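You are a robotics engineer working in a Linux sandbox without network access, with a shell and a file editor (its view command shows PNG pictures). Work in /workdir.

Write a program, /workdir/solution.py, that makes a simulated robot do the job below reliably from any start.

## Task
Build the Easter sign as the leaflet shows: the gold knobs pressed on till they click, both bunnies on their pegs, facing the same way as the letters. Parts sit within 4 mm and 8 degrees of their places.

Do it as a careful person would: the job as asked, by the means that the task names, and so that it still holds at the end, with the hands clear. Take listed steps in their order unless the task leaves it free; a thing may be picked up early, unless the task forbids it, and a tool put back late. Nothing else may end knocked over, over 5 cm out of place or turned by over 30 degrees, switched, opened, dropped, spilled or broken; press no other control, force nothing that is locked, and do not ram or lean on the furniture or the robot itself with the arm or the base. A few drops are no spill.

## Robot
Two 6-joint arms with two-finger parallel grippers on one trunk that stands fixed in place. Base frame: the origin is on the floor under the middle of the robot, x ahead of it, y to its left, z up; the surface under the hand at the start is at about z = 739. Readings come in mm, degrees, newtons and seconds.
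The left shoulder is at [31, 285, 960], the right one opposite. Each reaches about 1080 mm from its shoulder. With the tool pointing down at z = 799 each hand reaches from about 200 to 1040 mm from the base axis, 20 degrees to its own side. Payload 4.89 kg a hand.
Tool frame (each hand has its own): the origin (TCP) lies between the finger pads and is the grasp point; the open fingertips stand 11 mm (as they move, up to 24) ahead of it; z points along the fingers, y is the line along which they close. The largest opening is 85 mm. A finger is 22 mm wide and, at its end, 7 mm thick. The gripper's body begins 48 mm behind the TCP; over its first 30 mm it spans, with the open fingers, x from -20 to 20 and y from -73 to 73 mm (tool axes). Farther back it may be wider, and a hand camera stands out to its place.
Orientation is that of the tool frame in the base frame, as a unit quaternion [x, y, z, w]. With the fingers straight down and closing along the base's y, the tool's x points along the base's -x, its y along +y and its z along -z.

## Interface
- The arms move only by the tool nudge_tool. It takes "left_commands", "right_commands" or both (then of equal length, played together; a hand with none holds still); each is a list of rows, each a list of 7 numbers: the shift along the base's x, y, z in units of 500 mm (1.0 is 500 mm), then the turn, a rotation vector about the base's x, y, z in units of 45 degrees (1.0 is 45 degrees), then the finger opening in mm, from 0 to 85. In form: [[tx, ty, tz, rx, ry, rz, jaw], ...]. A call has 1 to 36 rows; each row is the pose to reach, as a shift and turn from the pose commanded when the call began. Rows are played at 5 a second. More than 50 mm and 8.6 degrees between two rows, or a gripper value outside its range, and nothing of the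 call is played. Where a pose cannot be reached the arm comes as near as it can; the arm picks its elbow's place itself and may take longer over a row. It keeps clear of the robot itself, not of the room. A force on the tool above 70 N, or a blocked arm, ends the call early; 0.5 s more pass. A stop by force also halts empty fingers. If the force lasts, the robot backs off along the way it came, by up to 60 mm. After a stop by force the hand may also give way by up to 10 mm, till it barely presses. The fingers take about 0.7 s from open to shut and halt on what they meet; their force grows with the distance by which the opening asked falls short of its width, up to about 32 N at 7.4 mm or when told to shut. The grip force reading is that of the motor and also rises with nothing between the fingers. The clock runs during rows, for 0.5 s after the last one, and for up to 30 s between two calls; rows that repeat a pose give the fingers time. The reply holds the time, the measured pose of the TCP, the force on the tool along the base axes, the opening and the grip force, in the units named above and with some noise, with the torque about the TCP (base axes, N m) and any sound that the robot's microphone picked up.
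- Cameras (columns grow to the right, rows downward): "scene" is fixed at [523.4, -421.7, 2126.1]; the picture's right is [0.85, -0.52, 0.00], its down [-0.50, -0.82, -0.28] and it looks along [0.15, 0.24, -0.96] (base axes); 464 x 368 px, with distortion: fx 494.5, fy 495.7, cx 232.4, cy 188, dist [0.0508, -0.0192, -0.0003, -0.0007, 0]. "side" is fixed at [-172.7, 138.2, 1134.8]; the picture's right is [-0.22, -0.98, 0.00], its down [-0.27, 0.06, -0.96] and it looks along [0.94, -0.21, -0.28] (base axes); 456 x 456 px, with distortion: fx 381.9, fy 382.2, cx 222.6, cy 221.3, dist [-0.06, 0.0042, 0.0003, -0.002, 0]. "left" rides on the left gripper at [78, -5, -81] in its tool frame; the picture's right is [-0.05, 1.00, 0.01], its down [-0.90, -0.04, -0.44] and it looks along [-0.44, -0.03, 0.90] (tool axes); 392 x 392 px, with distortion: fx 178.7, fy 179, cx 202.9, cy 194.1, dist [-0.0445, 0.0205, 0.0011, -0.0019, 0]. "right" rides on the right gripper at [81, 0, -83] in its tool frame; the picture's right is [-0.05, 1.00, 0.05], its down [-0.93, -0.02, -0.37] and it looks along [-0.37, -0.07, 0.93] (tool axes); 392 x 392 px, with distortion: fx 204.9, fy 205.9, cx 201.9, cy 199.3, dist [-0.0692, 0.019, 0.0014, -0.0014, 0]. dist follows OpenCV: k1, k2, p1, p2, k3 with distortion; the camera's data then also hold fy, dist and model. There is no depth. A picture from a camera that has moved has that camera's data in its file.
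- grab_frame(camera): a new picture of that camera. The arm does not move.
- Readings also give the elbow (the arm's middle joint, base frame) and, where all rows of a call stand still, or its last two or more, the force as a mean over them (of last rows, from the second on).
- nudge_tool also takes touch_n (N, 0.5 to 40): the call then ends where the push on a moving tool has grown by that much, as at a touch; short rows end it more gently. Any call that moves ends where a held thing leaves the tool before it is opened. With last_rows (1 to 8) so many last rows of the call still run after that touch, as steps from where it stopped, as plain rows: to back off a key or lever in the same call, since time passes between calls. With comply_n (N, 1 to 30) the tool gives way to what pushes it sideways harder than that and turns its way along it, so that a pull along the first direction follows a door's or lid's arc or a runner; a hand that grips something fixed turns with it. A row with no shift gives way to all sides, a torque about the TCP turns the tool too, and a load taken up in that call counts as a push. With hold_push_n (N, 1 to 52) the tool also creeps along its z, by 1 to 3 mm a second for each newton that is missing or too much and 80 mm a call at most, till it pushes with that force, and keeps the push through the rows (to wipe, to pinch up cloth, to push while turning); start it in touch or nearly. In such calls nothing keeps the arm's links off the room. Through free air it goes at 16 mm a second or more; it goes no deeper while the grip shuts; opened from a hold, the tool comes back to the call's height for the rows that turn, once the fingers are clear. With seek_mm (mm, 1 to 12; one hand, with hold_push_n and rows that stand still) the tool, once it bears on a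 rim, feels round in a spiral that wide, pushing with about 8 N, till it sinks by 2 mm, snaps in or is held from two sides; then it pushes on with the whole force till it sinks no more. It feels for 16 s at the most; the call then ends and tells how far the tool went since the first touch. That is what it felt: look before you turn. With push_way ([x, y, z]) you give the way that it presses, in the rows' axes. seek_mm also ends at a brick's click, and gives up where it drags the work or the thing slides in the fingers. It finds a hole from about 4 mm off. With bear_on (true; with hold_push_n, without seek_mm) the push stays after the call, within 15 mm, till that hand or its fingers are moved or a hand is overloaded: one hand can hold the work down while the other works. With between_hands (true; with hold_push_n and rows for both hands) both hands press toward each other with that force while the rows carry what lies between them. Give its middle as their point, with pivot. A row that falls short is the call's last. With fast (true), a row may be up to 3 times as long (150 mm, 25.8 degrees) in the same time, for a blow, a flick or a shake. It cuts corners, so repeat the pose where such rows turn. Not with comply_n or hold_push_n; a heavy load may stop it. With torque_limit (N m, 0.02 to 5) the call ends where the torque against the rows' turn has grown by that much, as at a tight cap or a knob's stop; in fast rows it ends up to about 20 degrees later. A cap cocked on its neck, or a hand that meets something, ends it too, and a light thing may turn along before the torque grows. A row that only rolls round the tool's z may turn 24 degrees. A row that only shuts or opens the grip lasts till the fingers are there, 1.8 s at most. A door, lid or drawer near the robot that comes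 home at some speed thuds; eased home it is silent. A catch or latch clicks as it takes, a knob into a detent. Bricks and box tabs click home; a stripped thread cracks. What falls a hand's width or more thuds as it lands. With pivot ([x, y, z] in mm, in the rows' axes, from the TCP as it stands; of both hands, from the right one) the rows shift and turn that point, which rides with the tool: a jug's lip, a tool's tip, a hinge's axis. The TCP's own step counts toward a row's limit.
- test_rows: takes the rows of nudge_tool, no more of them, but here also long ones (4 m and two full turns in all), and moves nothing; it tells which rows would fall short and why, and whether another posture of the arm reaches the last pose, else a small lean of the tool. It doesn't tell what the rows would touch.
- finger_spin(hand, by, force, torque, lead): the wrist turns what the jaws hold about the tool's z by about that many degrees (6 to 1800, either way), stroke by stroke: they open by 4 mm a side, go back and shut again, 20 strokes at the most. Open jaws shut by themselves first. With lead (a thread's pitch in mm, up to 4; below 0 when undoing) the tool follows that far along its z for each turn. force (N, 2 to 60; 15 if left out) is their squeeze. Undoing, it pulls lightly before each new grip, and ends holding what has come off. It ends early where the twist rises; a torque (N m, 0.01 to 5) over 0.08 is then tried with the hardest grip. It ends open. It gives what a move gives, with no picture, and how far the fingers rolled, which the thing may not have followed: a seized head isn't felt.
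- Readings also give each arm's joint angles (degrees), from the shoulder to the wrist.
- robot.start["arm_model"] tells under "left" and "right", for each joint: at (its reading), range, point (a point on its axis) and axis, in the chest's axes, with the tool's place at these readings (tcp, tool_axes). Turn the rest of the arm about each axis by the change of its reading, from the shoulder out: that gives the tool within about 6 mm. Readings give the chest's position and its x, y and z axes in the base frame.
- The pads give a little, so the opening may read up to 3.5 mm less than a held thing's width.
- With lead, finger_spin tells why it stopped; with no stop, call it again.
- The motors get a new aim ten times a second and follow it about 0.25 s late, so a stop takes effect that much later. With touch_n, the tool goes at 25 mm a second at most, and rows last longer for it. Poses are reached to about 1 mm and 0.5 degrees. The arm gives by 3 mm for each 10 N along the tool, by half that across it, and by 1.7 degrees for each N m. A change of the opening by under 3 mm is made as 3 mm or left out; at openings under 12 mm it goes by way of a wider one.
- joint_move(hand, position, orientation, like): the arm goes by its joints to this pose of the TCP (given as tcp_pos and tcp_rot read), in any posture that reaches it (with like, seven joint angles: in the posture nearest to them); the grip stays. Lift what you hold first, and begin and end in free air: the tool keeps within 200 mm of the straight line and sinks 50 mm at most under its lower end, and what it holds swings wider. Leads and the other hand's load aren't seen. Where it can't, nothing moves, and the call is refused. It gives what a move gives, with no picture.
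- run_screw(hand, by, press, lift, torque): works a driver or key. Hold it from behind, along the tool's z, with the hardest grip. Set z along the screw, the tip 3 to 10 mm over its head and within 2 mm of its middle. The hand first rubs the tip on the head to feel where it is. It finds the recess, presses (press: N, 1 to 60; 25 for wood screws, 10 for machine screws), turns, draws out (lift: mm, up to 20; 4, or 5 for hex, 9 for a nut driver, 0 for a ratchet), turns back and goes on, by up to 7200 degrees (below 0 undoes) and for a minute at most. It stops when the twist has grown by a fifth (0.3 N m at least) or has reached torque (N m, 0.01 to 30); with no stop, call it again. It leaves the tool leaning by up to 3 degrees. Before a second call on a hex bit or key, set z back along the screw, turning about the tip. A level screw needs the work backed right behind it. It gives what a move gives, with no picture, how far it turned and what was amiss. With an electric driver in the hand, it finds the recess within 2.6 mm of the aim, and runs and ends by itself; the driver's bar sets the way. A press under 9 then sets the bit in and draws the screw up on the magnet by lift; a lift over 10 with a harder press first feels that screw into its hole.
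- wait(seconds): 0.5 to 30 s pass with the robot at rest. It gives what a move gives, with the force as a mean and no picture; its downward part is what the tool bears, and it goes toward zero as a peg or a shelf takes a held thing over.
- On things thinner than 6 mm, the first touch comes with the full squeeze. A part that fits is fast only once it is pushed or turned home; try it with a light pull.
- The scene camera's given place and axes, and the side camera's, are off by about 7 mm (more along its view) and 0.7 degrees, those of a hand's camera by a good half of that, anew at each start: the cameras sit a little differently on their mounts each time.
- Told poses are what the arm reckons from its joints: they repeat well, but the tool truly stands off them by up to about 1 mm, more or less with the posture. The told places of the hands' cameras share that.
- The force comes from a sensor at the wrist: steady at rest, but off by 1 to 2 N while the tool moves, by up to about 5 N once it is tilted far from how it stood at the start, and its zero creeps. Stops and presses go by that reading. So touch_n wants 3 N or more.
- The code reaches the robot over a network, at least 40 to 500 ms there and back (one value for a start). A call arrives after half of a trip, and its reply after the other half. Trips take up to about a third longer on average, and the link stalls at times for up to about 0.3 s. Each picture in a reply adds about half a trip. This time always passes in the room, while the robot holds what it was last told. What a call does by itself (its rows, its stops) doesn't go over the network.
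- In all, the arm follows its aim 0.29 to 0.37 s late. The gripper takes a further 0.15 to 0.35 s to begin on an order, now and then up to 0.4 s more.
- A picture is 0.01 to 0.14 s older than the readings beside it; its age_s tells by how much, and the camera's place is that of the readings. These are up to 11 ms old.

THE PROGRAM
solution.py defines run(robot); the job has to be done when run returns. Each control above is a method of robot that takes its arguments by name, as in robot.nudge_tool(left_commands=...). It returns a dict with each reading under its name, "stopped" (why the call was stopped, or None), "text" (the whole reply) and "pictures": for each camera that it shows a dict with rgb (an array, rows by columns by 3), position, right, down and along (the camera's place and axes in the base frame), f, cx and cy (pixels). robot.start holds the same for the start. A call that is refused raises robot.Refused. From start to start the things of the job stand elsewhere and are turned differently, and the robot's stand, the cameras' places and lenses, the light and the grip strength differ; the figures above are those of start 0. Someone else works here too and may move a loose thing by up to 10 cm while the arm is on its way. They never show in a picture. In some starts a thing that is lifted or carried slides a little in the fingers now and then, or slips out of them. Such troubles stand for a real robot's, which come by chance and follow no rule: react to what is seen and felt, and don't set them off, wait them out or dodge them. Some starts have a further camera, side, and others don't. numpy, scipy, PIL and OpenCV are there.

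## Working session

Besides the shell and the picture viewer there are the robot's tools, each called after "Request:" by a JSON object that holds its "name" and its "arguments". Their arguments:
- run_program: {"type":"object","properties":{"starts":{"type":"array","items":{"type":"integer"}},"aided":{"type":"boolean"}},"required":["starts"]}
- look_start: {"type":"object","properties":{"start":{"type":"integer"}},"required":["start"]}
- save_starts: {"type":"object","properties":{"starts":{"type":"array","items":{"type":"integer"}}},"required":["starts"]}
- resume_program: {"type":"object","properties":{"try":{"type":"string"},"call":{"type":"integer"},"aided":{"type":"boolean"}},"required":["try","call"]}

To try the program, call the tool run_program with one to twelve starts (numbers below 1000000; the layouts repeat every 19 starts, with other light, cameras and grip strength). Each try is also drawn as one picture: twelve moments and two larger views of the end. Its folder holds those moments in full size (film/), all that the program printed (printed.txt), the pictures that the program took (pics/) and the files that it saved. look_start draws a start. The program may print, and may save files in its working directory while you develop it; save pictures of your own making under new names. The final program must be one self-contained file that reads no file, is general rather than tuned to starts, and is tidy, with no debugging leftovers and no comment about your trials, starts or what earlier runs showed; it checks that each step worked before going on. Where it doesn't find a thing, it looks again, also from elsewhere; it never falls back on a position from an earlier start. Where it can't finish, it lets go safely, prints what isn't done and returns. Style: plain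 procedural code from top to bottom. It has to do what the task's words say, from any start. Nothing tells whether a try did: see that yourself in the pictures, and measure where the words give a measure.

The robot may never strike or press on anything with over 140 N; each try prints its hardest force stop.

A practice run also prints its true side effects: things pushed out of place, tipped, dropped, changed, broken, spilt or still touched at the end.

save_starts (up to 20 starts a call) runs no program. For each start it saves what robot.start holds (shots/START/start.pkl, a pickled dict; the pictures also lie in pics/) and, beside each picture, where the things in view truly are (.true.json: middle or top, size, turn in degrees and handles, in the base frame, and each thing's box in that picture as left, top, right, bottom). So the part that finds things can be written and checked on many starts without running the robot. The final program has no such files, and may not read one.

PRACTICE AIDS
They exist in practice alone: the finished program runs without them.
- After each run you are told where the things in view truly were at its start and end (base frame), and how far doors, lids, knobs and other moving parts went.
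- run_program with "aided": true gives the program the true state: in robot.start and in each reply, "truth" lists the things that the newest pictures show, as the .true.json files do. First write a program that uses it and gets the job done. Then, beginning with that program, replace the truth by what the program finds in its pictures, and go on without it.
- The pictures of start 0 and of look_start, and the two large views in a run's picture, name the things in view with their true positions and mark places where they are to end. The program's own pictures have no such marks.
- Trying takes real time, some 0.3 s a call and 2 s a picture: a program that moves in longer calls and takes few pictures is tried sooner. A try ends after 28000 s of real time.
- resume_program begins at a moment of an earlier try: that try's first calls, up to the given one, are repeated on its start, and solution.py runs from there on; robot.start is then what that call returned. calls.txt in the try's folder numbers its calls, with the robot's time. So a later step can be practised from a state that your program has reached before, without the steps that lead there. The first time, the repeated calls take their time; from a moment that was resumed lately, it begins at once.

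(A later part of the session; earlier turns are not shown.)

```bash
cd /workdir; python3 sm.py 014 | head -150
```

```text
== 014_start0
  knob#153 #164 heard: snap | stopped in row 11 (left hand): touch
  knob#181 hold 191 [(0.46, [0.0, -0.0, 0.0, 0.0]), (0.69, [3.2, 0.2, -4.3, -0.0])] True
  knob#181 short 0 [-0.25 -0.11 12.81 -0.01 -0.01 0.07] [0.69 -0.59 0.6]
  knob#181 hold 194 [(0.56, [-3.6, 0.1, 1.0, -0.0]), (0.52, [-3.9, 0.1, 1.0, -0.0])] False
  knob#181 short 1 [-0.59 0.37 1.28 0.21 0.23 0.03] [0.91 -0.98 1.6]
  green#493 short 0 [0.11 0. 12.52 0.21 -0. 0.05] [-0.08 -0.3 2.]
  green#493 short 1 [0.71 0.2 12.94 0.21 -0.03 0.05] [-0.03 -0.58 1.7]
  green#493 short 2 [-1.45 1.04 12.94 0.16 0.07 0.05] [-0.03 -0.22 1.6]
  green#493 short 3 [2.16 0.45 12.64 0.26 -0.13 0.05] [0.72 0.36 1.8]
  green#493 short 4 [-0.23 1.78 12.94 0.16 0.07 0.05] [0.56 0.11 1.3]
  green#493 short 5 [0.44 -1.71 -0.25 0.16 0.07 0.05] [0.03 -0.14 1.1]
  black#526 firm 2.8621365220027393
  beige#551 The sign is built.
  beige#551 END calls 582 pics 179 robot time 1394.0 real 1124
== 014_start11
  knob#180 Trouble: no free way for the left hand
  knob#180 Trouble: no free way for the left hand
  knob#180 Trouble: no free way for the left hand
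  knob#180 Trouble: no free way for the left hand
  knob#180 Trouble: no free way for the left hand
  knob#180 Trouble: no free way for the left hand
  knob#180 Trouble: no free way for the left hand
  knob#180 Trouble: no free way for the left hand
  knob#180 Trouble: no free way for the left hand
  knob#180 Trouble: no free way for the left hand
  knob#180 Trouble: no free way for the left hand
  knob#180 Trouble: no free way for the left hand
  knob#180 Trouble: no free way for the left hand
  knob#180 Trouble: no free way for the left hand
  knob#180 Trouble: no free way for the left hand
  knob#180 Trouble: no free way for the left hand
  knob#180 Trouble: no free way for the left hand
  knob#180 Trouble: no free way for the left hand
  knob#180 Trouble: no free way for the left hand
  knob#180 Trouble: no free way for the left hand
  knob#180 Trouble: no free way for the left hand
  knob#180 Stopped: no free way for the left hand
  knob#180 Not done: knob, knob, picket, picket, picket, picket, picket, pink E, yellow A, green S, blue T, purple E, orange R, black bunny, 
  knob#180 END calls 181 pics 58 robot time 363.1 real 349
== 014_start15
  knob#173 #183 heard: snap | stopped in row 11 (left hand): touch
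  knob#200 hold 210 [(0.49, [0.2, -0.1, 0.2, -0.0]), (0.63, [3.5, -0.0, -3.6, -0.0])] True
  knob#200 short 0 [0.81 0.48 13.07 -0.28 -0.44 -0.17] [0.53 0.25 0.7]
  knob#200 hold 213 [(0.54, [-2.8, -0.3, 0.0, -0.0]), (0.54, [-2.8, -0.3, 0.0, -0.0])] True
  knob#200 short 1 [0.35 -0.15 1.58 -0.02 -0.02 0.28] [0.82 0.11 2.1]
  purple#469 hold 478 [(0.61, [0.1, -0.2, 0.1, -0.0]), (0.71, [2.6, -0.3, -1.8, 2.5])] True
  purple#469 short 0 [-0.42 -0.14 13.68 -0.1 0.2 -0.06] [0.28 0.78 1.7]
  purple#469 short 1 [-0.04 -0.82 13.16 -0.13 0.17 -0.06] [0.36 1.48 1.7]
  purple#469 short 2 [-1.92 -0.56 1.16 -0.13 0.17 -0.06] [0.78 1.63 1.09]
  beige#587 The sign is built.
  beige#587 END calls 616 pics 189 robot time 1268.4 real 1039
== 014_start2
   search beige bunny 0.52 [402.73 -125.2 -28.25 -1.87 4.24 14.83] 80
  knob#160 Trouble: no free way for the left hand
  knob#160 Trouble: no free way for the left hand
  knob#160 Trouble: no free way for the left hand
  knob#160 Trouble: no free way for the left hand
  knob#160 Trouble: no free way for the left hand
  knob#160 Trouble: no free way for the left hand
  knob#160 Trouble: no free way for the left hand
  knob#160 Trouble: no free way for the left hand
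  knob#160 Trouble: no free way for the left hand
  knob#160 Trouble: no free way for the left hand
  knob#160 Trouble: no free way for the left hand
  knob#160 Trouble: no free way for the left hand
  knob#160 Trouble: no free way for the left hand
  knob#160 Trouble: no free way for the left hand
  knob#160 Trouble: no free way for the left hand
  knob#160 Trouble: no free way for the left hand
  knob#160 Trouble: no free way for the left hand
  knob#160 Trouble: no free way for the left hand
  knob#160 Trouble: no free way for the left hand
  knob#160 Trouble: no free way for the left hand
  knob#160 Trouble: no free way for the left hand
  knob#160 Stopped: no free way for the left hand
  knob#160 Not done: knob, knob, picket, picket, picket, picket, picket, pink E, yellow A, green S, blue T, purple E, orange R, black bunny, 
  knob#160 END calls 161 pics 53 robot time 315.0 real 359
== 014_start3
  knob#146 #156 heard: snap | stopped in row 11 (left hand): touch
  knob#173 hold 182 [(0.51, [0.6, 0.2, 0.5, 0.0]), (0.65, [3.8, 0.3, -4.0, -0.0])] True
  knob#173 short 0 [0.84 -0.17 13.54 0.15 -0.02 0.21] [-0.8 0.13 1.3]
  knob#173 hold 185 [(0.45, [-3.5, -0.1, 0.0, 0.0]), (0.43, [-3.9, -0.1, 0.0, 0.0])] False
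  knob#173 #186 heard: snap | stopped in row 11 (right hand): touch
  knob#173 short 1 [-0.14 0.27 0.49 0.05 -0.01 0.22] [-0.22 -0.59 -0.4]
  blue#428 still blue T 1 0.43 [0.2 1.]
  blue#428 hold 436 [(0.32, [-4.1, 0.2, -3.6, 0.0]), (0.48, [-6.4, 0.2, 2.8, -7.8])] True
  blue#428 refit blue T True 0.5 [4.4 0.4]
  blue#462 refit blue T True 0.48 [1.6 0.6]
  blue#479 refit blue T True 0.5 [1. 0.3]
  blue#496 refit blue T True 0.5 [1.5 0.3]
  blue#513 refit blue T True 0.51 [1.1 0.5]
  blue#530 refit blue T True 0.51 [1.4 0.1]
  blue#547 refit blue T True 0.51 [1. 0.4]
  blue#569 refit blue T True 0.49 [1.7 0.5]
  blue#586 refit blue T True 0.5 [1.2 0.1]
  blue#603 refit blue T True 0.51 [1. 0.2]
  blue#620 refit blue T True 0.51 [1.3 0.4]
  blue#637 Not done: blue T, black bunny, beige bunny
  blue#637 END calls 650 pics 203 robot time 1355.9 real 1053
== 014_start5
  knob#158 hold 167 [(0.55, [0.5, 0.0, 0.4, 0.0]), (0.6, [3.2, 0.3, -3.4, -0.0])] True
  knob#158 short 0 [1.06 0.1 12.89 -0.17 -0.02 0.14] [-0.72 0.25 0.8]
  knob#158 hold 170 [(0.57, [-2.1, -0.1, 0.0, -0.0]), (0.57, [-2.1, -0.1, 0.0, -0.0])] True
  knob#158 short 1 [0.82 0.58 1.88 -0.17 -0.01 0.16] [0.58 0.33 1.5]
  knob#158 push 52 [-130.73 39. 86.9 -179.59 0.85 -120.09] [-2.87 -4.82 48.45]
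  knob#201 #211 heard: snap | stopped in row 11 (right hand): touch
  green#423 Trouble: no free way for the right hand
  green#429 Trouble: no free way for the right hand
  green#493 Trouble: no free way for the right hand
  green#499 Trouble: no free way for the right hand
  green#505 Trouble: no free way for the right hand
  green#511 Trouble: no free way for the right hand
  green#517 Trouble: no free way for the right hand
  green#523 Trouble: no free way for the right hand
  green#529 Trouble: no free way for the right hand
  green#535 Trouble: no free way for the right hand
  green#541 Trouble: no free way for the right hand
  green#547 Trouble: no free way for the right hand
  green#553 Trouble: no free way for the right hand
  green#553 Not done: green S, black bunny, beige bunny
  green#553 END calls 555 pics 176 robot time 1307.2 real 1072
== 014_start6
  post#92 #99 stopped in row 17 (left hand): the held thing left the tool
  post#92 Trouble: the left hand was held up: stopped in row 17 (left hand): the held thing left the tool; the commanded pose is now the mea
  post#92 search post 0.82 [-34.12 18.66 0.54 -0.11 -0.1 2.98] 109
  knob#200 short 0 [-0.74 0.3 10.74 0.18 0.26 0.17] [0.4 -0.06 1.5]
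  knob#200 hold 217 [(0.5, [-0.6, -0.0, 0.2, 0.0]), (0.5, [-0.6, -0.0, 0.2, 0.0])] True
  knob#200 short 1 [-0.1 0.06 9.75 0.16 0.24 0.01] [0.13 0.18 1.7]
  knob#200 short 2 [2.72 -0.53 7.47 0.24 0.47 0.04] [0.28 -0.14 0.6]
  knob#200 short 3 [-2.34 0.48 10.35 0.28 0.22 0.04] [-0.02 0.61 1.6]
  knob#200 short 4 [-0.22 -1.68 9.64 0.28 0.22 0.04] [0.51 0.03 1.9]
  knob#200 short 5 [0.13 1.88 8.74 -0.23 0.14 0.06] [-0.84 0.52 1.4]
  knob#200 short 6 [3.34 0.15 7.53 -0.23 0.14 0.06] [0.14 0.28 2.7]
  knob#200 short 7 [-4.05 -0.07 10.64 -0.23 0.14 0.06] [-0.77 0.31 1.9]
  knob#200 short 8 [6.38 -0.03 7.21 -0.05 -0.05 0.04] [-0.16 0.32 2.5]
  knob#200 short 9 [-6.11 -0.46 10.72 -0.05 -0.05 0.04] [0.44 -0.47 1.7]
  knob#200 Trouble: the knob didn't go in
  knob#251 hold 260 [(0.43, [-0.6, 0.1, -0.5, 0.0]), (0.66, [2.9, 0.1, -4.0, -0.0])] True
  knob#251 short 0 [0.21 0.01 13.67 0.1 0.08 -0.17] [-0.71 -0.71 2.4]
  knob#251 hold 263 [(0.42, [-2.7, 0.0, -0.0, -0.0]), (0.42, [-2.7, 0.0, -0.0, -0.0])] True
  knob#251 short 1 [0.14 0.37 0.87 0.08 0.08 -0.18] [0.64 -1.2 1.6]
  pink#484 hold 492 [(0.77, [1.6, -0.1, 1.1, 0.0]), (0.85, [1.9, -0.1, 1.2, -1.7])] False
  green#542 #549 stopped in row 7 (left hand): the held thing left the tool
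  green#542 Trouble: the left hand was held up: stopped in row 7 (left hand): the held thing left the tool; the commanded pose is now the meas
  green#542 search green S 0.73 [-32.55 -82.74 -11.9 90.06 -31.13 -78.22] 559
  beige#641 The sign is built.
  beige#641 END calls 671 pics 206 robot time 1539.6 real 1227
== 014_start8
  post#97 short 0 [-0.06 -0.47 15.41 -0.08 0.16 -0.1] [0.33 -0.16 1.6]
```

```bash
cd /workdir && wc -l src/*.py && cat src/a_geom.py src/b_parts.py
```

```text
  193 src/a_geom.py
  102 src/b_parts.py
  166 src/c_vision.py
  251 src/d_motion.py
  280 src/e_find.py
  158 src/f_setup.py
  102 src/g_plan.py
  237 src/h_handle.py
  122 src/i_run.py
 1611 total
"""Builds the Easter sign: posts, rail, knobs, pickets, letters, bunnies.

Lengths are mm and angles degrees. Poses are 4 x 4 matrices. The sign's own frame has its origin
in the middle of the base's top, x to the reader's right, y toward the leaflet and z up.
"""
import functools
import itertools
from types import SimpleNamespace

import cv2
import numpy as np
from scipy import ndimage
from scipy.sparse.csgraph import dijkstra
from scipy.spatial import ConvexHull
from scipy.spatial.transform import Rotation

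HANDS = ("left", "right")
UP = np.array([0.0, 0.0, 1.0])


# ---------------------------------------------------------------- poses

def shift(x=0.0, y=0.0, z=0.0):
    pose = np.eye(4)
    pose[:3, 3] = x, y, z
    return pose


def turn(x=0.0, y=0.0, z=0.0):
    pose = np.eye(4)
    pose[:3, :3] = cv2.Rodrigues(np.radians([x, y, z]))[0]
    return pose


def frame(axes, origin):
    pose = shift(*origin)
    pose[:3, :3] = axes
    return pose


def aligning(start, end):
    """The shortest turn that takes one direction to another."""
    return frame(Rotation.align_vectors([end], [start])[0].as_matrix(), (0, 0, 0))


def twist(step):
    return shift(*step[:3]) @ turn(*step[3:6])


def inverse(pose):
    return np.linalg.inv(pose)


def carry(pose, points):
    return np.asarray(points, float) @ pose[:3, :3].T + pose[:3, 3]


def unit(vectors):
    return vectors / np.maximum(np.linalg.norm(vectors, axis=-1, keepdims=True), 1e-9)


def difference(start, end):
    """The shift and the rotation vector, along the outer axes, that take start to end."""
    rotation = Rotation.from_matrix(end[:3, :3] @ start[:3, :3].T)
    return end[:3, 3] - start[:3, 3], rotation.as_rotvec(degrees=True)


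def apart(start, end):
    return tuple(float(np.linalg.norm(part)) for part in difference(start, end))


def moved(pose, way, rotation=(0.0, 0.0, 0.0)):
    return frame(turn(*rotation)[:3, :3] @ pose[:3, :3], pose[:3, 3] + way)


def steps(start, end, stride, swing):
    way, rotation = difference(start, end)
    count = int(max(np.linalg.norm(way) / stride, np.linalg.norm(rotation) / swing)) + 1
    return [moved(start, way * k / count, rotation * k / count) for k in range(1, count + 1)]


def lean(pose):
    return float(np.degrees(np.arccos(np.clip(pose[2, 2], -1, 1))))


# ---------------------------------------------------------------- shapes, as unions of convex pieces

def box(x0, x1, y0, y1, z0, z1):
    return np.array(list(itertools.product((x0, x1), (y0, y1), (z0, z1))), float)


def stack(*levels):
    """A piece through rectangles (half width, half depth, z)."""
    return np.array([(a * x, b * y, z) for x, y, z in levels for a in (-1, 1) for b in (-1, 1)], float)


def circle(x, y, radius, z, count=16):
    angles = np.arange(count) * 2 * np.pi / count
    return np.c_[x + radius * np.cos(angles), y + radius * np.sin(angles), np.full(count, float(z))]


def rectangle(x, y, width, depth, z):
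    return np.array([(x + a * width / 2, y + b * depth / 2, z) for a, b in ((-1, -1), (1, -1), (1, 1), (-1, 1))])


def lathe(*levels):
    """A round piece through circles (radius, z)."""
    return np.vstack([circle(0, 0, radius, z) for radius, z in levels])


def prism(outline, half_depth=6.0):
    return np.array([(x, y, z) for x, z in outline for y in (-half_depth, half_depth)], float)


def stroke(path, width=8.5):
    """The pieces of a letter's stroke along a path of points (x, z)."""
    path = np.array(path, float)
    along = unit(np.diff(path, axis=0))[np.r_[0, 0:len(path) - 1, -1]]
    mitre = unit(along[:-1] + along[1:])
    half = mitre[:, ::-1] * (1, -1) * width / 2 / (mitre * along[1:]).sum(1, keepdims=True)
    return [prism(np.vstack([(path - half)[k:k + 2], (path + half)[k:k + 2]])) for k in range(len(path) - 1)]


def egg(middle, radii, rotation=(0.0, 0.0, 0.0), count=120):
    k = np.arange(count) + 0.5
    z = 1 - 2 * k / count
    ball = np.c_[np.sqrt(1 - z * z) * np.cos(2.39996 * k), np.sqrt(1 - z * z) * np.sin(2.39996 * k), z]
    return carry(shift(*middle) @ turn(*rotation), ball * radii * (1 + 1.4 / count))


def depth_inside(shape, points):
    """How deep each point lies in each piece; below zero outside."""
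    heights = points @ shape["planes"][:, :3].T + shape["planes"][:, 3]
    return -np.maximum.reduceat(heights, shape["first"], axis=1)


def make_shape(pieces, rims=(), spacing=2.0, trim=()):
    """Pieces, their face planes, and points along all edges with the normals of the faces that meet there.

    Rims are the outlines of holes in faces that look up. Pieces listed in trim have a colour of their own.
    """
    planes, samples = [], []

    def sample(a, b, left, right, owner):
        length = np.linalg.norm(b - a)
        count = max(1, int(length / spacing))
        for k in range(count):
            samples.append(np.r_[a + (b - a) * (k + 1) / (count + 1), (b - a) / length, left, right,
                                 owner, length / count])

    for owner, corners in enumerate(pieces):
        hull = ConvexHull(corners)
        planes.append(np.unique(hull.equations.round(5), axis=0))
        for face, (simplex, beside) in enumerate(zip(hull.simplices, hull.neighbors)):
            for k, other in enumerate(beside):
                left, right = hull.equations[face, :3], hull.equations[other, :3]
                if other > face and left @ right < 0.99999:
                    sample(corners[simplex[k - 1]], corners[simplex[k - 2]], left, right, owner)
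    for rim in rims:
        for a, b in zip(rim, np.roll(rim, -1, axis=0)):
            sample(a, b, UP, UP, -1)
    shape = {"pieces": list(pieces), "rims": list(rims), "trim": tuple(trim), "planes": np.vstack(planes),
             "first": np.cumsum([0] + [len(p) for p in planes[:-1]])}
    corners = np.vstack(pieces)
    shape["corners"] = corners[ConvexHull(corners).vertices]
    shape["bulk"] = corners[np.unique((corners @ egg((0, 0, 0), 1 / np.ptp(corners, axis=0), count=60).T).argmax(0))]
    shape["middle"] = (corners.min(0) + corners.max(0)) / 2
    shape["radius"] = np.linalg.norm(corners - shape["middle"], axis=1).max()
    samples = np.array(samples)
    points, left, right = samples[:, :3], samples[:, 6:9], samples[:, 9:12]
    is_trim = np.isin(np.arange(len(pieces)), trim)
    same_paint = is_trim[samples[:, 12].astype(int)][:, None] == is_trim
    buried = depth_inside(shape, points).max(1) > 0.3
    for a, b in ((left, right), (right, left)):
        beyond = points + 0.2 * unit(a - b * (a * b).sum(1, keepdims=True)) - 0.2 * b
        flush = (depth_inside(shape, beyond) > 0) & same_paint & (samples[:, 12:13] != np.arange(len(pieces)))
        buried |= flush.any(1)
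    samples = samples[~buried | (samples[:, 12] < 0)]
    shape.update(points=samples[:, :3], along=samples[:, 3:6], left=samples[:, 6:9], right=samples[:, 9:12],
                 owner=samples[:, 12].astype(int), length=samples[:, 13])
    return shape


def blocked(shape, starts, ways):
    """Which of the segments from starts along ways pass through the shape."""
    normals = shape["planes"][:, :3].T
    height = starts @ normals + shape["planes"][:, 3] + 0.12
    rate = ways @ normals
    rate[np.abs(rate) < 1e-9] = 1e-9
    cut = -height / rate
    enter = np.maximum.reduceat(np.where(rate < 0, cut, 0.0), shape["first"], axis=1)
    leave = np.minimum.reduceat(np.where(rate > 0, cut, 1.0), shape["first"], axis=1)
    return (np.maximum(enter, 0) < np.minimum(leave, 1)).any(1)


# ---------------------------------------------------------------- the kit, at its nominal size

FENCE_Y, LETTER_Y = 36.0, -26.0
POST_X = (-132.0, 132.0)
PICKET_X = (-92.0, -46.0, 0.0, 46.0, 92.0)
LETTER_X = (-105.0, -63.0, -21.0, 21.0, 63.0, 105.0)
MAT_Z, TABLE_Z = -26.0, -34.0
BASE_RIMS = ([rectangle(x, FENCE_Y, 17.05, 17.05, 0) for x in POST_X]
             + [rectangle(x, FENCE_Y, 27.3, 7.2, 0) for x in PICKET_X]
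             + [rectangle(x, LETTER_Y, 35.4, 13.35, 0) for x in LETTER_X])
BASE_PLATE = box(-200, 200, -60, 60, MAT_Z, 0)
PEGS = ((-170.0, -12.0, 0.0), (170.0, -12.0, 0.0))
SLOT_DEPTH, RAIL_Z, KNOB_Z, BUNNY_YAW = 14.0, 55.0, 63.0, 5.0
ENTRY = {"rail": 18, "knob": 10, "picket": KNOB_Z + SLOT_DEPTH, "bunny": 12}
TABLE, MAT = box(-642, 642, -287, 600, -70, TABLE_Z), box(-410.4, 410.4, -240, 90, TABLE_Z, MAT_Z)
HOLDERS = [box(237.3, 373.3, -112, 72, MAT_Z, -14), box(-294.2, -246.2, -134, 82, MAT_Z, -10),
           box(-382.5, -334.5, -36, 82, MAT_Z, -10), box(-75, -65, -140, -100, MAT_Z, -14),
           box(65, 75, -140, -100, MAT_Z, -14)]
TRAY_RIMS = [rectangle(x, y, 35.4, 13.4, -14) for x in (265.3, 345.3) for y in (-95, -20, 55)]
SEATS = {"picket": [(-270.4, 57.5 - 45 * k, MAT_Z) for k in range(5)],
         "post": [(-355.8, 50, MAT_Z), (-355.8, -15, MAT_Z)], "rail": [(0, -120, -14)]}
LEAFLET = np.array([(x, y, z) for x in (-210, 210) for y, z in ((0, 0), (148.5, 257.2), (185, -3))], float)

# Name, kind and colour: log(red / green), log(blue / green) and log(brightness). The plainest to see come first.
WHITE, GOLD, PINK, PURPLE = (0.0, 0.0, 5.0), (0.16, -0.8, 4.5), (0.46, 0.23, 4.8), (0.17, 0.46, 4.8)
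KIT = ([("pink E", "E", PINK), ("purple E", "E", PURPLE), ("green S", "S", (-0.43, -0.28, 4.75)),
        ("blue T", "T", (-0.33, 0.25, 4.9)), ("yellow A", "A", (0.12, -0.84, 4.7)),
        ("orange R", "R", (0.41, -0.82, 4.6)), ("black bunny", "bunny", (-0.06, 0.02, 3.4))]
       + [("knob", "knob", GOLD)] * 2 + [("picket", "picket", WHITE)] * 5 + [("post", "post", WHITE)] * 2
       + [("rail", "rail", (0.11, -0.17, 5.2)), ("beige bunny", "bunny", (0.15, -0.26, 4.65))])
SYMMETRY = {"post": 4, "rail": 2, "knob": 12, "picket": 2, "A": 2, "T": 2}

# Where a part can be pinched: the axis along which the jaws close, the middle, the width and a cost.
LETTER_GRIPS = [(1, (0, 0, 56), 12, 0), (1, (0, 0, 37), 12, 4), (1, (0, 0, 9), 12, 20), (0, (0, 0, 11.5), 34, 20),
                (2, (0, 0, 30.75), 61.5, 35)]
GRIPS = {"post": [(1, (0, 0, 52), 16, 0)], "rail": [(1, (x, 0, 6), 20, abs(x) / 2) for x in (0, -30, 30)],
         "knob": [(1, (0, 0, 8.6), 22.2, 0)], "picket": [(1, (0, 0, 94), 6, 0), (0, (0, 0, 90), 26, 20)],
         "bunny": [(0, (0, -5, 11.5), 35.6, 0), (0, (0, -17.7, 29), 27.8, 30), (1, (0, -0.7, 12), 47, 50)],
         **dict.fromkeys("EASTR", LETTER_GRIPS)}


def kit_shapes(scale):
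    """Each kind of part, upright and facing the reader, with the origin in the middle of its foot."""
    tab = stack((15.5, 4.5, 0), (17, 6, 1.8), (17, 6, 16))
    leg = prism([(-17, 16), (-8.2, 16), (2.7, 61.5), (-6.1, 61.5)])
    hook = np.array([(13.3, 13.2), (6.3, 18.2), (0, 18.7), (-6.3, 18), (-10.9, 13.9), (-11.4, 7.9), (-6.4, 2.6)])
    bowl = [(2.2 + 9.3 * np.cos(a), 47.6 + 9.6 * np.sin(a)) for a in np.radians(np.arange(90, -91, -30))]
    foot = egg((13.3, -14.6, 2), (4.2, 8.6, 5.6), (0, -9, 5), 30)
    bunny = [egg((0, 0.4, 8.5), (17.9, 20.6, 19.7), (10, 0, 0), 160), egg((0, -17.7, 29.1), (13.9, 14.9, 12.6), (16, 0, 0), 90),
             egg((2.8, -6.4, 47.1), (4.9, 6.6, 11.4), count=40), egg((-6, -0.5, 42.1), (3.9, 6, 6.5), (-21, 0, 0), 30),
             egg((0.8, 4, 43.7), (7.6, 5.2, 2.8), (-19, -5, 11), 30), egg((0, 20, 13.1), (5, 4.2, 4.7), count=24),
             egg((0, -30.8, 28.8), (2.3, 2.6, 2.6), count=14), egg((0, -18.6, 11.6), (10, 7, 5), count=24),
             foot, foot * (-1, 1, 1)]
    kinds = {
        "bench": ([BASE_PLATE, MAT] + HOLDERS + [lathe((5.2, 0), (5.2, 9), (3.6, 11.7)) + peg for peg in PEGS],
                  BASE_RIMS + TRAY_RIMS, ()),
        "post": ([stack((6.5, 6.5, 0), (8, 8, 1.8), (8, 8, 69)), lathe((4, 69), (4, 85), (3, 87))], (), (1,)),
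        "rail": ([box(-145, 145, -10, 10, 0, 8)],
                 [rectangle(x, 0, 27.6, 7.6, 8) for x in PICKET_X] + [circle(x, 0, 4.7, 8) for x in POST_X], ()),
        "knob": ([lathe(*[(11.25 * np.cos(a), 8.6 + 11.2 * np.sin(a)) for a in np.linspace(-0.875, 1.43, 9)])], (), ()),
        "picket": ([stack((11.5, 1.8, 0), (13, 3, 1.8), (13, 3, 105), (0.1, 3, 118))], (), ()),
        "E": ([tab, box(-15.7, -7, -6, 6, 16, 61.5), box(-7, 16.5, -6, 6, 52.9, 61.5),
               box(-7, 11.4, -6, 6, 34.3, 43.1), box(-7, 16.5, -6, 6, 16, 24.6)], (), (0,)),
        "A": ([tab, leg, leg * (-1, 1, 1), box(-8, 8, -6, 6, 26.1, 35.3)], (), (0,)),
        "S": ([tab] + stroke(np.vstack([hook, -hook[::-1]]) + (0, 38.8), 8.4), (), (0,)),
        "T": ([tab, box(-16.8, 16.8, -6, 6, 53, 61.5), box(-4.3, 4.3, -6, 6, 16, 53)], (), (0,)),
        "R": ([tab, box(-15.8, -7.2, -6, 6, 16, 61.5), prism([(-6, 37), (4.6, 37), (16.8, 16), (6.8, 16)])]
              + stroke([(-7.2, 57.2), *bowl, (-7.2, 38)], 8.6), (), (0,)),
        "bunny": ([np.maximum(piece, (-99, -99, 0)) for piece in bunny], (), ())}
    return {kind: make_shape([piece * scale for piece in pieces], [rim * scale for rim in rims],
                             4.0 if rims else 2.0, trim) for kind, (pieces, rims, trim) in kinds.items()}


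# ---------------------------------------------------------------- the robot's own build

def tip_reach(jaw):
    """How far the fingertips stand ahead of the TCP."""
    return float(np.sqrt(57.5 ** 2 - (jaw / 2 - 5.7) ** 2) - 33.0)


def gripper_pieces(jaw):
    """Both pads, then the linkages, the body and the camera, in the tool frame."""
    half, tip = jaw / 2, tip_reach(jaw)
    knuckle = np.array([half + 7.5, tip - 44.5])
    heel = knuckle + (18, -6.5)
    swing = 0.699 - np.arcsin((knuckle[0] - 13.2) / 57.5)
    crank = np.array([30.6 + 31.8 * np.cos(swing - 0.129), -83.5 + 31.8 * np.sin(swing - 0.129)])

    def link(width, *ends):
        return np.vstack([np.roll(circle(y, z, 6.5, x, 8), 1, axis=1) for y, z in ends for x in (-width, width)])

    finger = [box(-11, 11, half, half + 7.5, tip - 37.5, tip),
              box(-7.5, 7.5, half + 7, half + 14.5, knuckle[1], tip - 8),
              link(13.5, knuckle, heel), link(19.5, knuckle, (13.2, -77.5)),
              link(13.5, heel, crank), link(13.5, crank, (30.6, -83.5))]
    body = np.vstack([circle(0, 0, 40, -150), circle(0, 0, 40, -92), stack((30, 36, -66), (21, 21, -48))])
    return ([piece * (1, side, 1) for piece in finger for side in (1, -1)]
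            + [body, box(-56, -30, -17, 17, -128, -82),
               prism([(62, -82), (96, -72), (106, -92), (98, -104), (70, -112)], 19),
               prism([(70, -90), (75, -110), (36, -132), (36, -105)], 10)])
```

```bash
cd /workdir && cat src/c_vision.py
```

```text
# ---------------------------------------------------------------- pictures and edge fitting

OPPONENT = np.array([[0.35, 0.35, 0.35], [1, -1, 0], [0.55, 0.55, -1.1]], np.float32)


def make_view(picture):
    view = dict(picture)
    axes = np.c_[picture["right"], picture["down"], picture["along"]]
    view["told"] = frame(Rotation.from_matrix(axes).as_matrix(), picture["position"])
    view["smooth"] = cv2.GaussianBlur(np.asarray(picture["rgb"], np.float32), (0, 0), 0.6)
    view["image"] = view["smooth"] @ OPPONENT.T
    view["hidden"] = np.zeros(view["image"].shape[:2], np.uint8)
    return view


def project(view, points):
    """Pixels of points given in the camera's frame."""
    k1, k2, p1, p2, k3 = view.get("dist", np.zeros(5))
    z = np.maximum(points[..., 2], 1.0)
    x, y = points[..., 0] / z, points[..., 1] / z
    r = np.minimum(x * x + y * y, 2.5)
    gain = 1 + r * (k1 + r * (k2 + r * k3)) + 2 * np.clip(p1 * y + p2 * x, -0.01, 0.01)
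    return np.stack([view["f"] * (x * gain + p2 * r) + view["cx"],
                     view.get("fy", view["f"]) * (y * gain + p1 * r) + view["cy"]], -1)


def read(image, pixels, method=cv2.INTER_LINEAR, outside=0):
    return cv2.remap(image, pixels.astype(np.float32), None, method, borderValue=outside)


def silhouette(view, pieces, pose, size=None, corner=(0, 0), zoom=1.0):
    mask = np.zeros(size or view["hidden"].shape, np.uint8)
    for piece in pieces:
        points = carry(pose, piece)
        if points[:, 2].max() > 10:
            pixels = np.clip((project(view, points) - corner) * zoom, -30000, 30000)
            cv2.fillConvexPoly(mask, cv2.convexHull(np.round(pixels * 8).astype(np.int32)), 1, shift=3)
    return mask


def grow(mask, by):
    disc = cv2.getStructuringElement(cv2.MORPH_ELLIPSE, (2 * abs(by) + 1,) * 2)
    return (cv2.dilate if by > 0 else cv2.erode)(mask, disc)


def seen_edges(shape, pose, view):
    """Indices of the shape's edge points that show in the view; pose takes the shape to the camera."""
    sight = inverse(pose)[:3, 3] - shape["points"]
    left, right = ((unit(sight) * shape[side]).sum(1) for side in ("left", "right"))
    sharp = ((shape["left"] * shape["right"]).sum(1) < 0.6) | (shape["owner"] < 0)
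    index = np.flatnonzero((left * right < 0) | (sharp & (np.minimum(left, right) > 0.25)))
    points = carry(pose, shape["points"][index])
    pixels = project(view, points)
    limit = np.array(view["hidden"].shape[::-1]) - 7
    inside = (points[:, 2] > 20) & (pixels.min(1) > 6) & (pixels < limit).all(1)
    index, pixels = index[inside], np.round(pixels[inside]).astype(int)
    index = index[view["hidden"][pixels[:, 1], pixels[:, 0]] == 0]
    index = index[~blocked(shape, shape["points"][index], sight[index])]
    for other, place in view.get("screens", ()):
        into = inverse(place) @ view["camera"]
        points = carry(into @ pose, shape["points"][index])
        ways = into[:3, 3] - points
        if len(index) and np.linalg.norm(np.cross(unit(ways), into[:3, 3] - other["middle"]), axis=1).min() < other["radius"]:
            index = index[~blocked(other, points, ways)]
    return index


def match_edges(shape, pose, view, reach):
    """For each edge point in view, the likeliest edge of the picture within about reach pixels."""
    index = seen_edges(shape, pose, view)
    if len(index) < 3:
        return None
    points = shape["points"][index]
    pixels = project(view, carry(pose, points))
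    along = project(view, carry(pose, points + shape["along"][index] * shape["length"][index, None])) - pixels
    span = np.minimum(np.linalg.norm(along, axis=1), 4) / 3
    along = unit(along)
    normal = np.c_[-along[:, 1], along[:, 0]]
    offsets = np.arange(-np.ceil(2 * reach + 2), np.ceil(2 * reach + 2) + 0.1, 0.5)
    line = pixels[:, None] + offsets[:, None] * normal[:, None]
    before, middle, after = (read(view["image"], line + k * along[:, None], cv2.INTER_CUBIC) for k in (-1, 0, 1))
    profile = (before + middle + after) / 3
    slope = np.linalg.norm(profile[:, 2:] - profile[:, :-2], axis=2)
    askew = np.linalg.norm(after - before, axis=2)[:, 2:-2] / 2
    peak, offsets = slope[:, 1:-1], offsets[2:-2]
    clarity = peak ** 2 / (peak ** 2 + 16 + 2 * askew ** 2) * (peak >= slope[:, :-2]) * (peak > slope[:, 2:])
    best = (clarity * np.sqrt(peak) * np.exp(-0.5 * (offsets / reach) ** 2)).argmax(1)
    row = np.arange(len(best))
    a, b, c = (slope[row, best + k] for k in range(3))
    offset = offsets[best] + 0.25 * np.clip((c - a) / np.maximum(2 * b - a - c, 1e-6), -1, 1)
    return {"view": view, "points": points, "normal": normal, "span": span, "weight": span * clarity[row, best],
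            "offset": offset, "goal": (pixels * normal).sum(1) + offset}


def adjust(terms, values, prior, spread, reach, rounds=2):
    """Robust least squares; each term is matched edges and the pose that the values give their shape."""
    values, spread = np.array(values, float), np.array(spread, float)
    free = np.flatnonzero(spread)
    for _ in range(rounds):
        stiffness = np.diag(spread[free] ** -2.0)
        pull = stiffness @ (prior - values)[free]
        trials = [values] + list(values + 1e-3 * np.eye(len(values))[free])
        for edges, pose_of in terms:
            if edges:
                pixels = project(edges["view"], np.array([carry(pose_of(x), edges["points"]) for x in trials]))
                miss = edges["goal"] - (pixels * edges["normal"]).sum(2)
                slope = (miss[0] - miss[1:]) * 1e3
                weighted = slope * 4 * edges["weight"] / (1 + (miss[0] / (0.6 * reach)) ** 2)
                stiffness += weighted @ slope.T
                pull += weighted @ miss[0]
        values[free] += np.linalg.solve(stiffness, pull)
    return values


def fit(shape, pose, views, spread, reaches=(3, 2, 1.5, 1, 1), about=None):
    """Moves a shape onto the views' edges. spread tells how far it may shift and turn in the frame about."""
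    about = shift(*carry(pose, shape["middle"])) if about is None else about
    rest = inverse(about) @ pose
    values = np.zeros(6)
    for reach in reaches:
        terms = []
        for view in views:
            def pose_of(x, camera=inverse(view["camera"]) @ about):
                return camera @ twist(x) @ rest
            terms.append((match_edges(shape, pose_of(values), view, reach), pose_of))
        values = adjust(terms, values, np.zeros(6), spread, reach)
    return about @ twist(values) @ rest


def edge_score(shape, pose, views, slack=0.8):
    """The share of the shape's visible edges that the views bear out."""
    borne, length = 0.0, 3.0
    for view in views:
        edges = match_edges(shape, inverse(view["camera"]) @ pose, view, slack)
        if edges:
            borne += edges["weight"] @ np.exp(-0.5 * (edges["offset"] / slack) ** 2)
            length += edges["span"].sum()
    return borne / length


def spot_base(view, guess, extent, grain, yaws, scales):
    """Matches the base's outline and slots against a plan of the view. Gives a score, the pose and the size."""
    line = np.arange(-extent, extent + 0.1, grain)
    plan = np.dstack([*np.meshgrid(line, line), np.zeros((len(line),) * 2)])
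    rgb = read(view["smooth"], project(view, carry(inverse(view["told"]) @ guess, plan)))
    warmth = (rgb[..., 0] - rgb[..., 1]) / (rgb[..., 0] + rgb[..., 1] + 30)
    lit = grow(grow(rgb[..., 0], int(11 / grain)), -int(11 / grain))
    hollow = (lit - rgb[..., 0]) / (lit + 30)
    half = int(240 / grain)
    best = (-np.inf, guess, 1.0)
    for yaw, scale in itertools.product(yaws, scales):
        def draw(outlines):
            canvas = np.zeros((2 * half + 1,) * 2, np.uint8)
            corners = [carry(turn(z=yaw), outline)[:, :2] * scale / grain + half for outline in outlines]
            cv2.fillPoly(canvas, [np.round(c * 8).astype(np.int32) for c in corners], 1, shift=3)
            return canvas.astype(np.float32) / canvas.sum(dtype=np.float32)
        plate = draw([rectangle(0, 0, 396, 116, 0)])
        border = draw([rectangle(0, 0, 404, 124, 0), rectangle(0, -8, 434, 166, 0)])
        outline = cv2.matchTemplate(warmth, plate - border, cv2.TM_CCORR)
        slots = cv2.matchTemplate(hollow, draw(BASE_RIMS) - plate, cv2.TM_CCORR)
        _, score, _, at = cv2.minMaxLoc(np.maximum(outline, 0) * np.maximum(slots + 0.05, 0))
        if score > best[0]:
            best = (score, guess @ shift(*((np.array(at) + half) * grain - extent)) @ turn(z=yaw), scale)
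    return best
```

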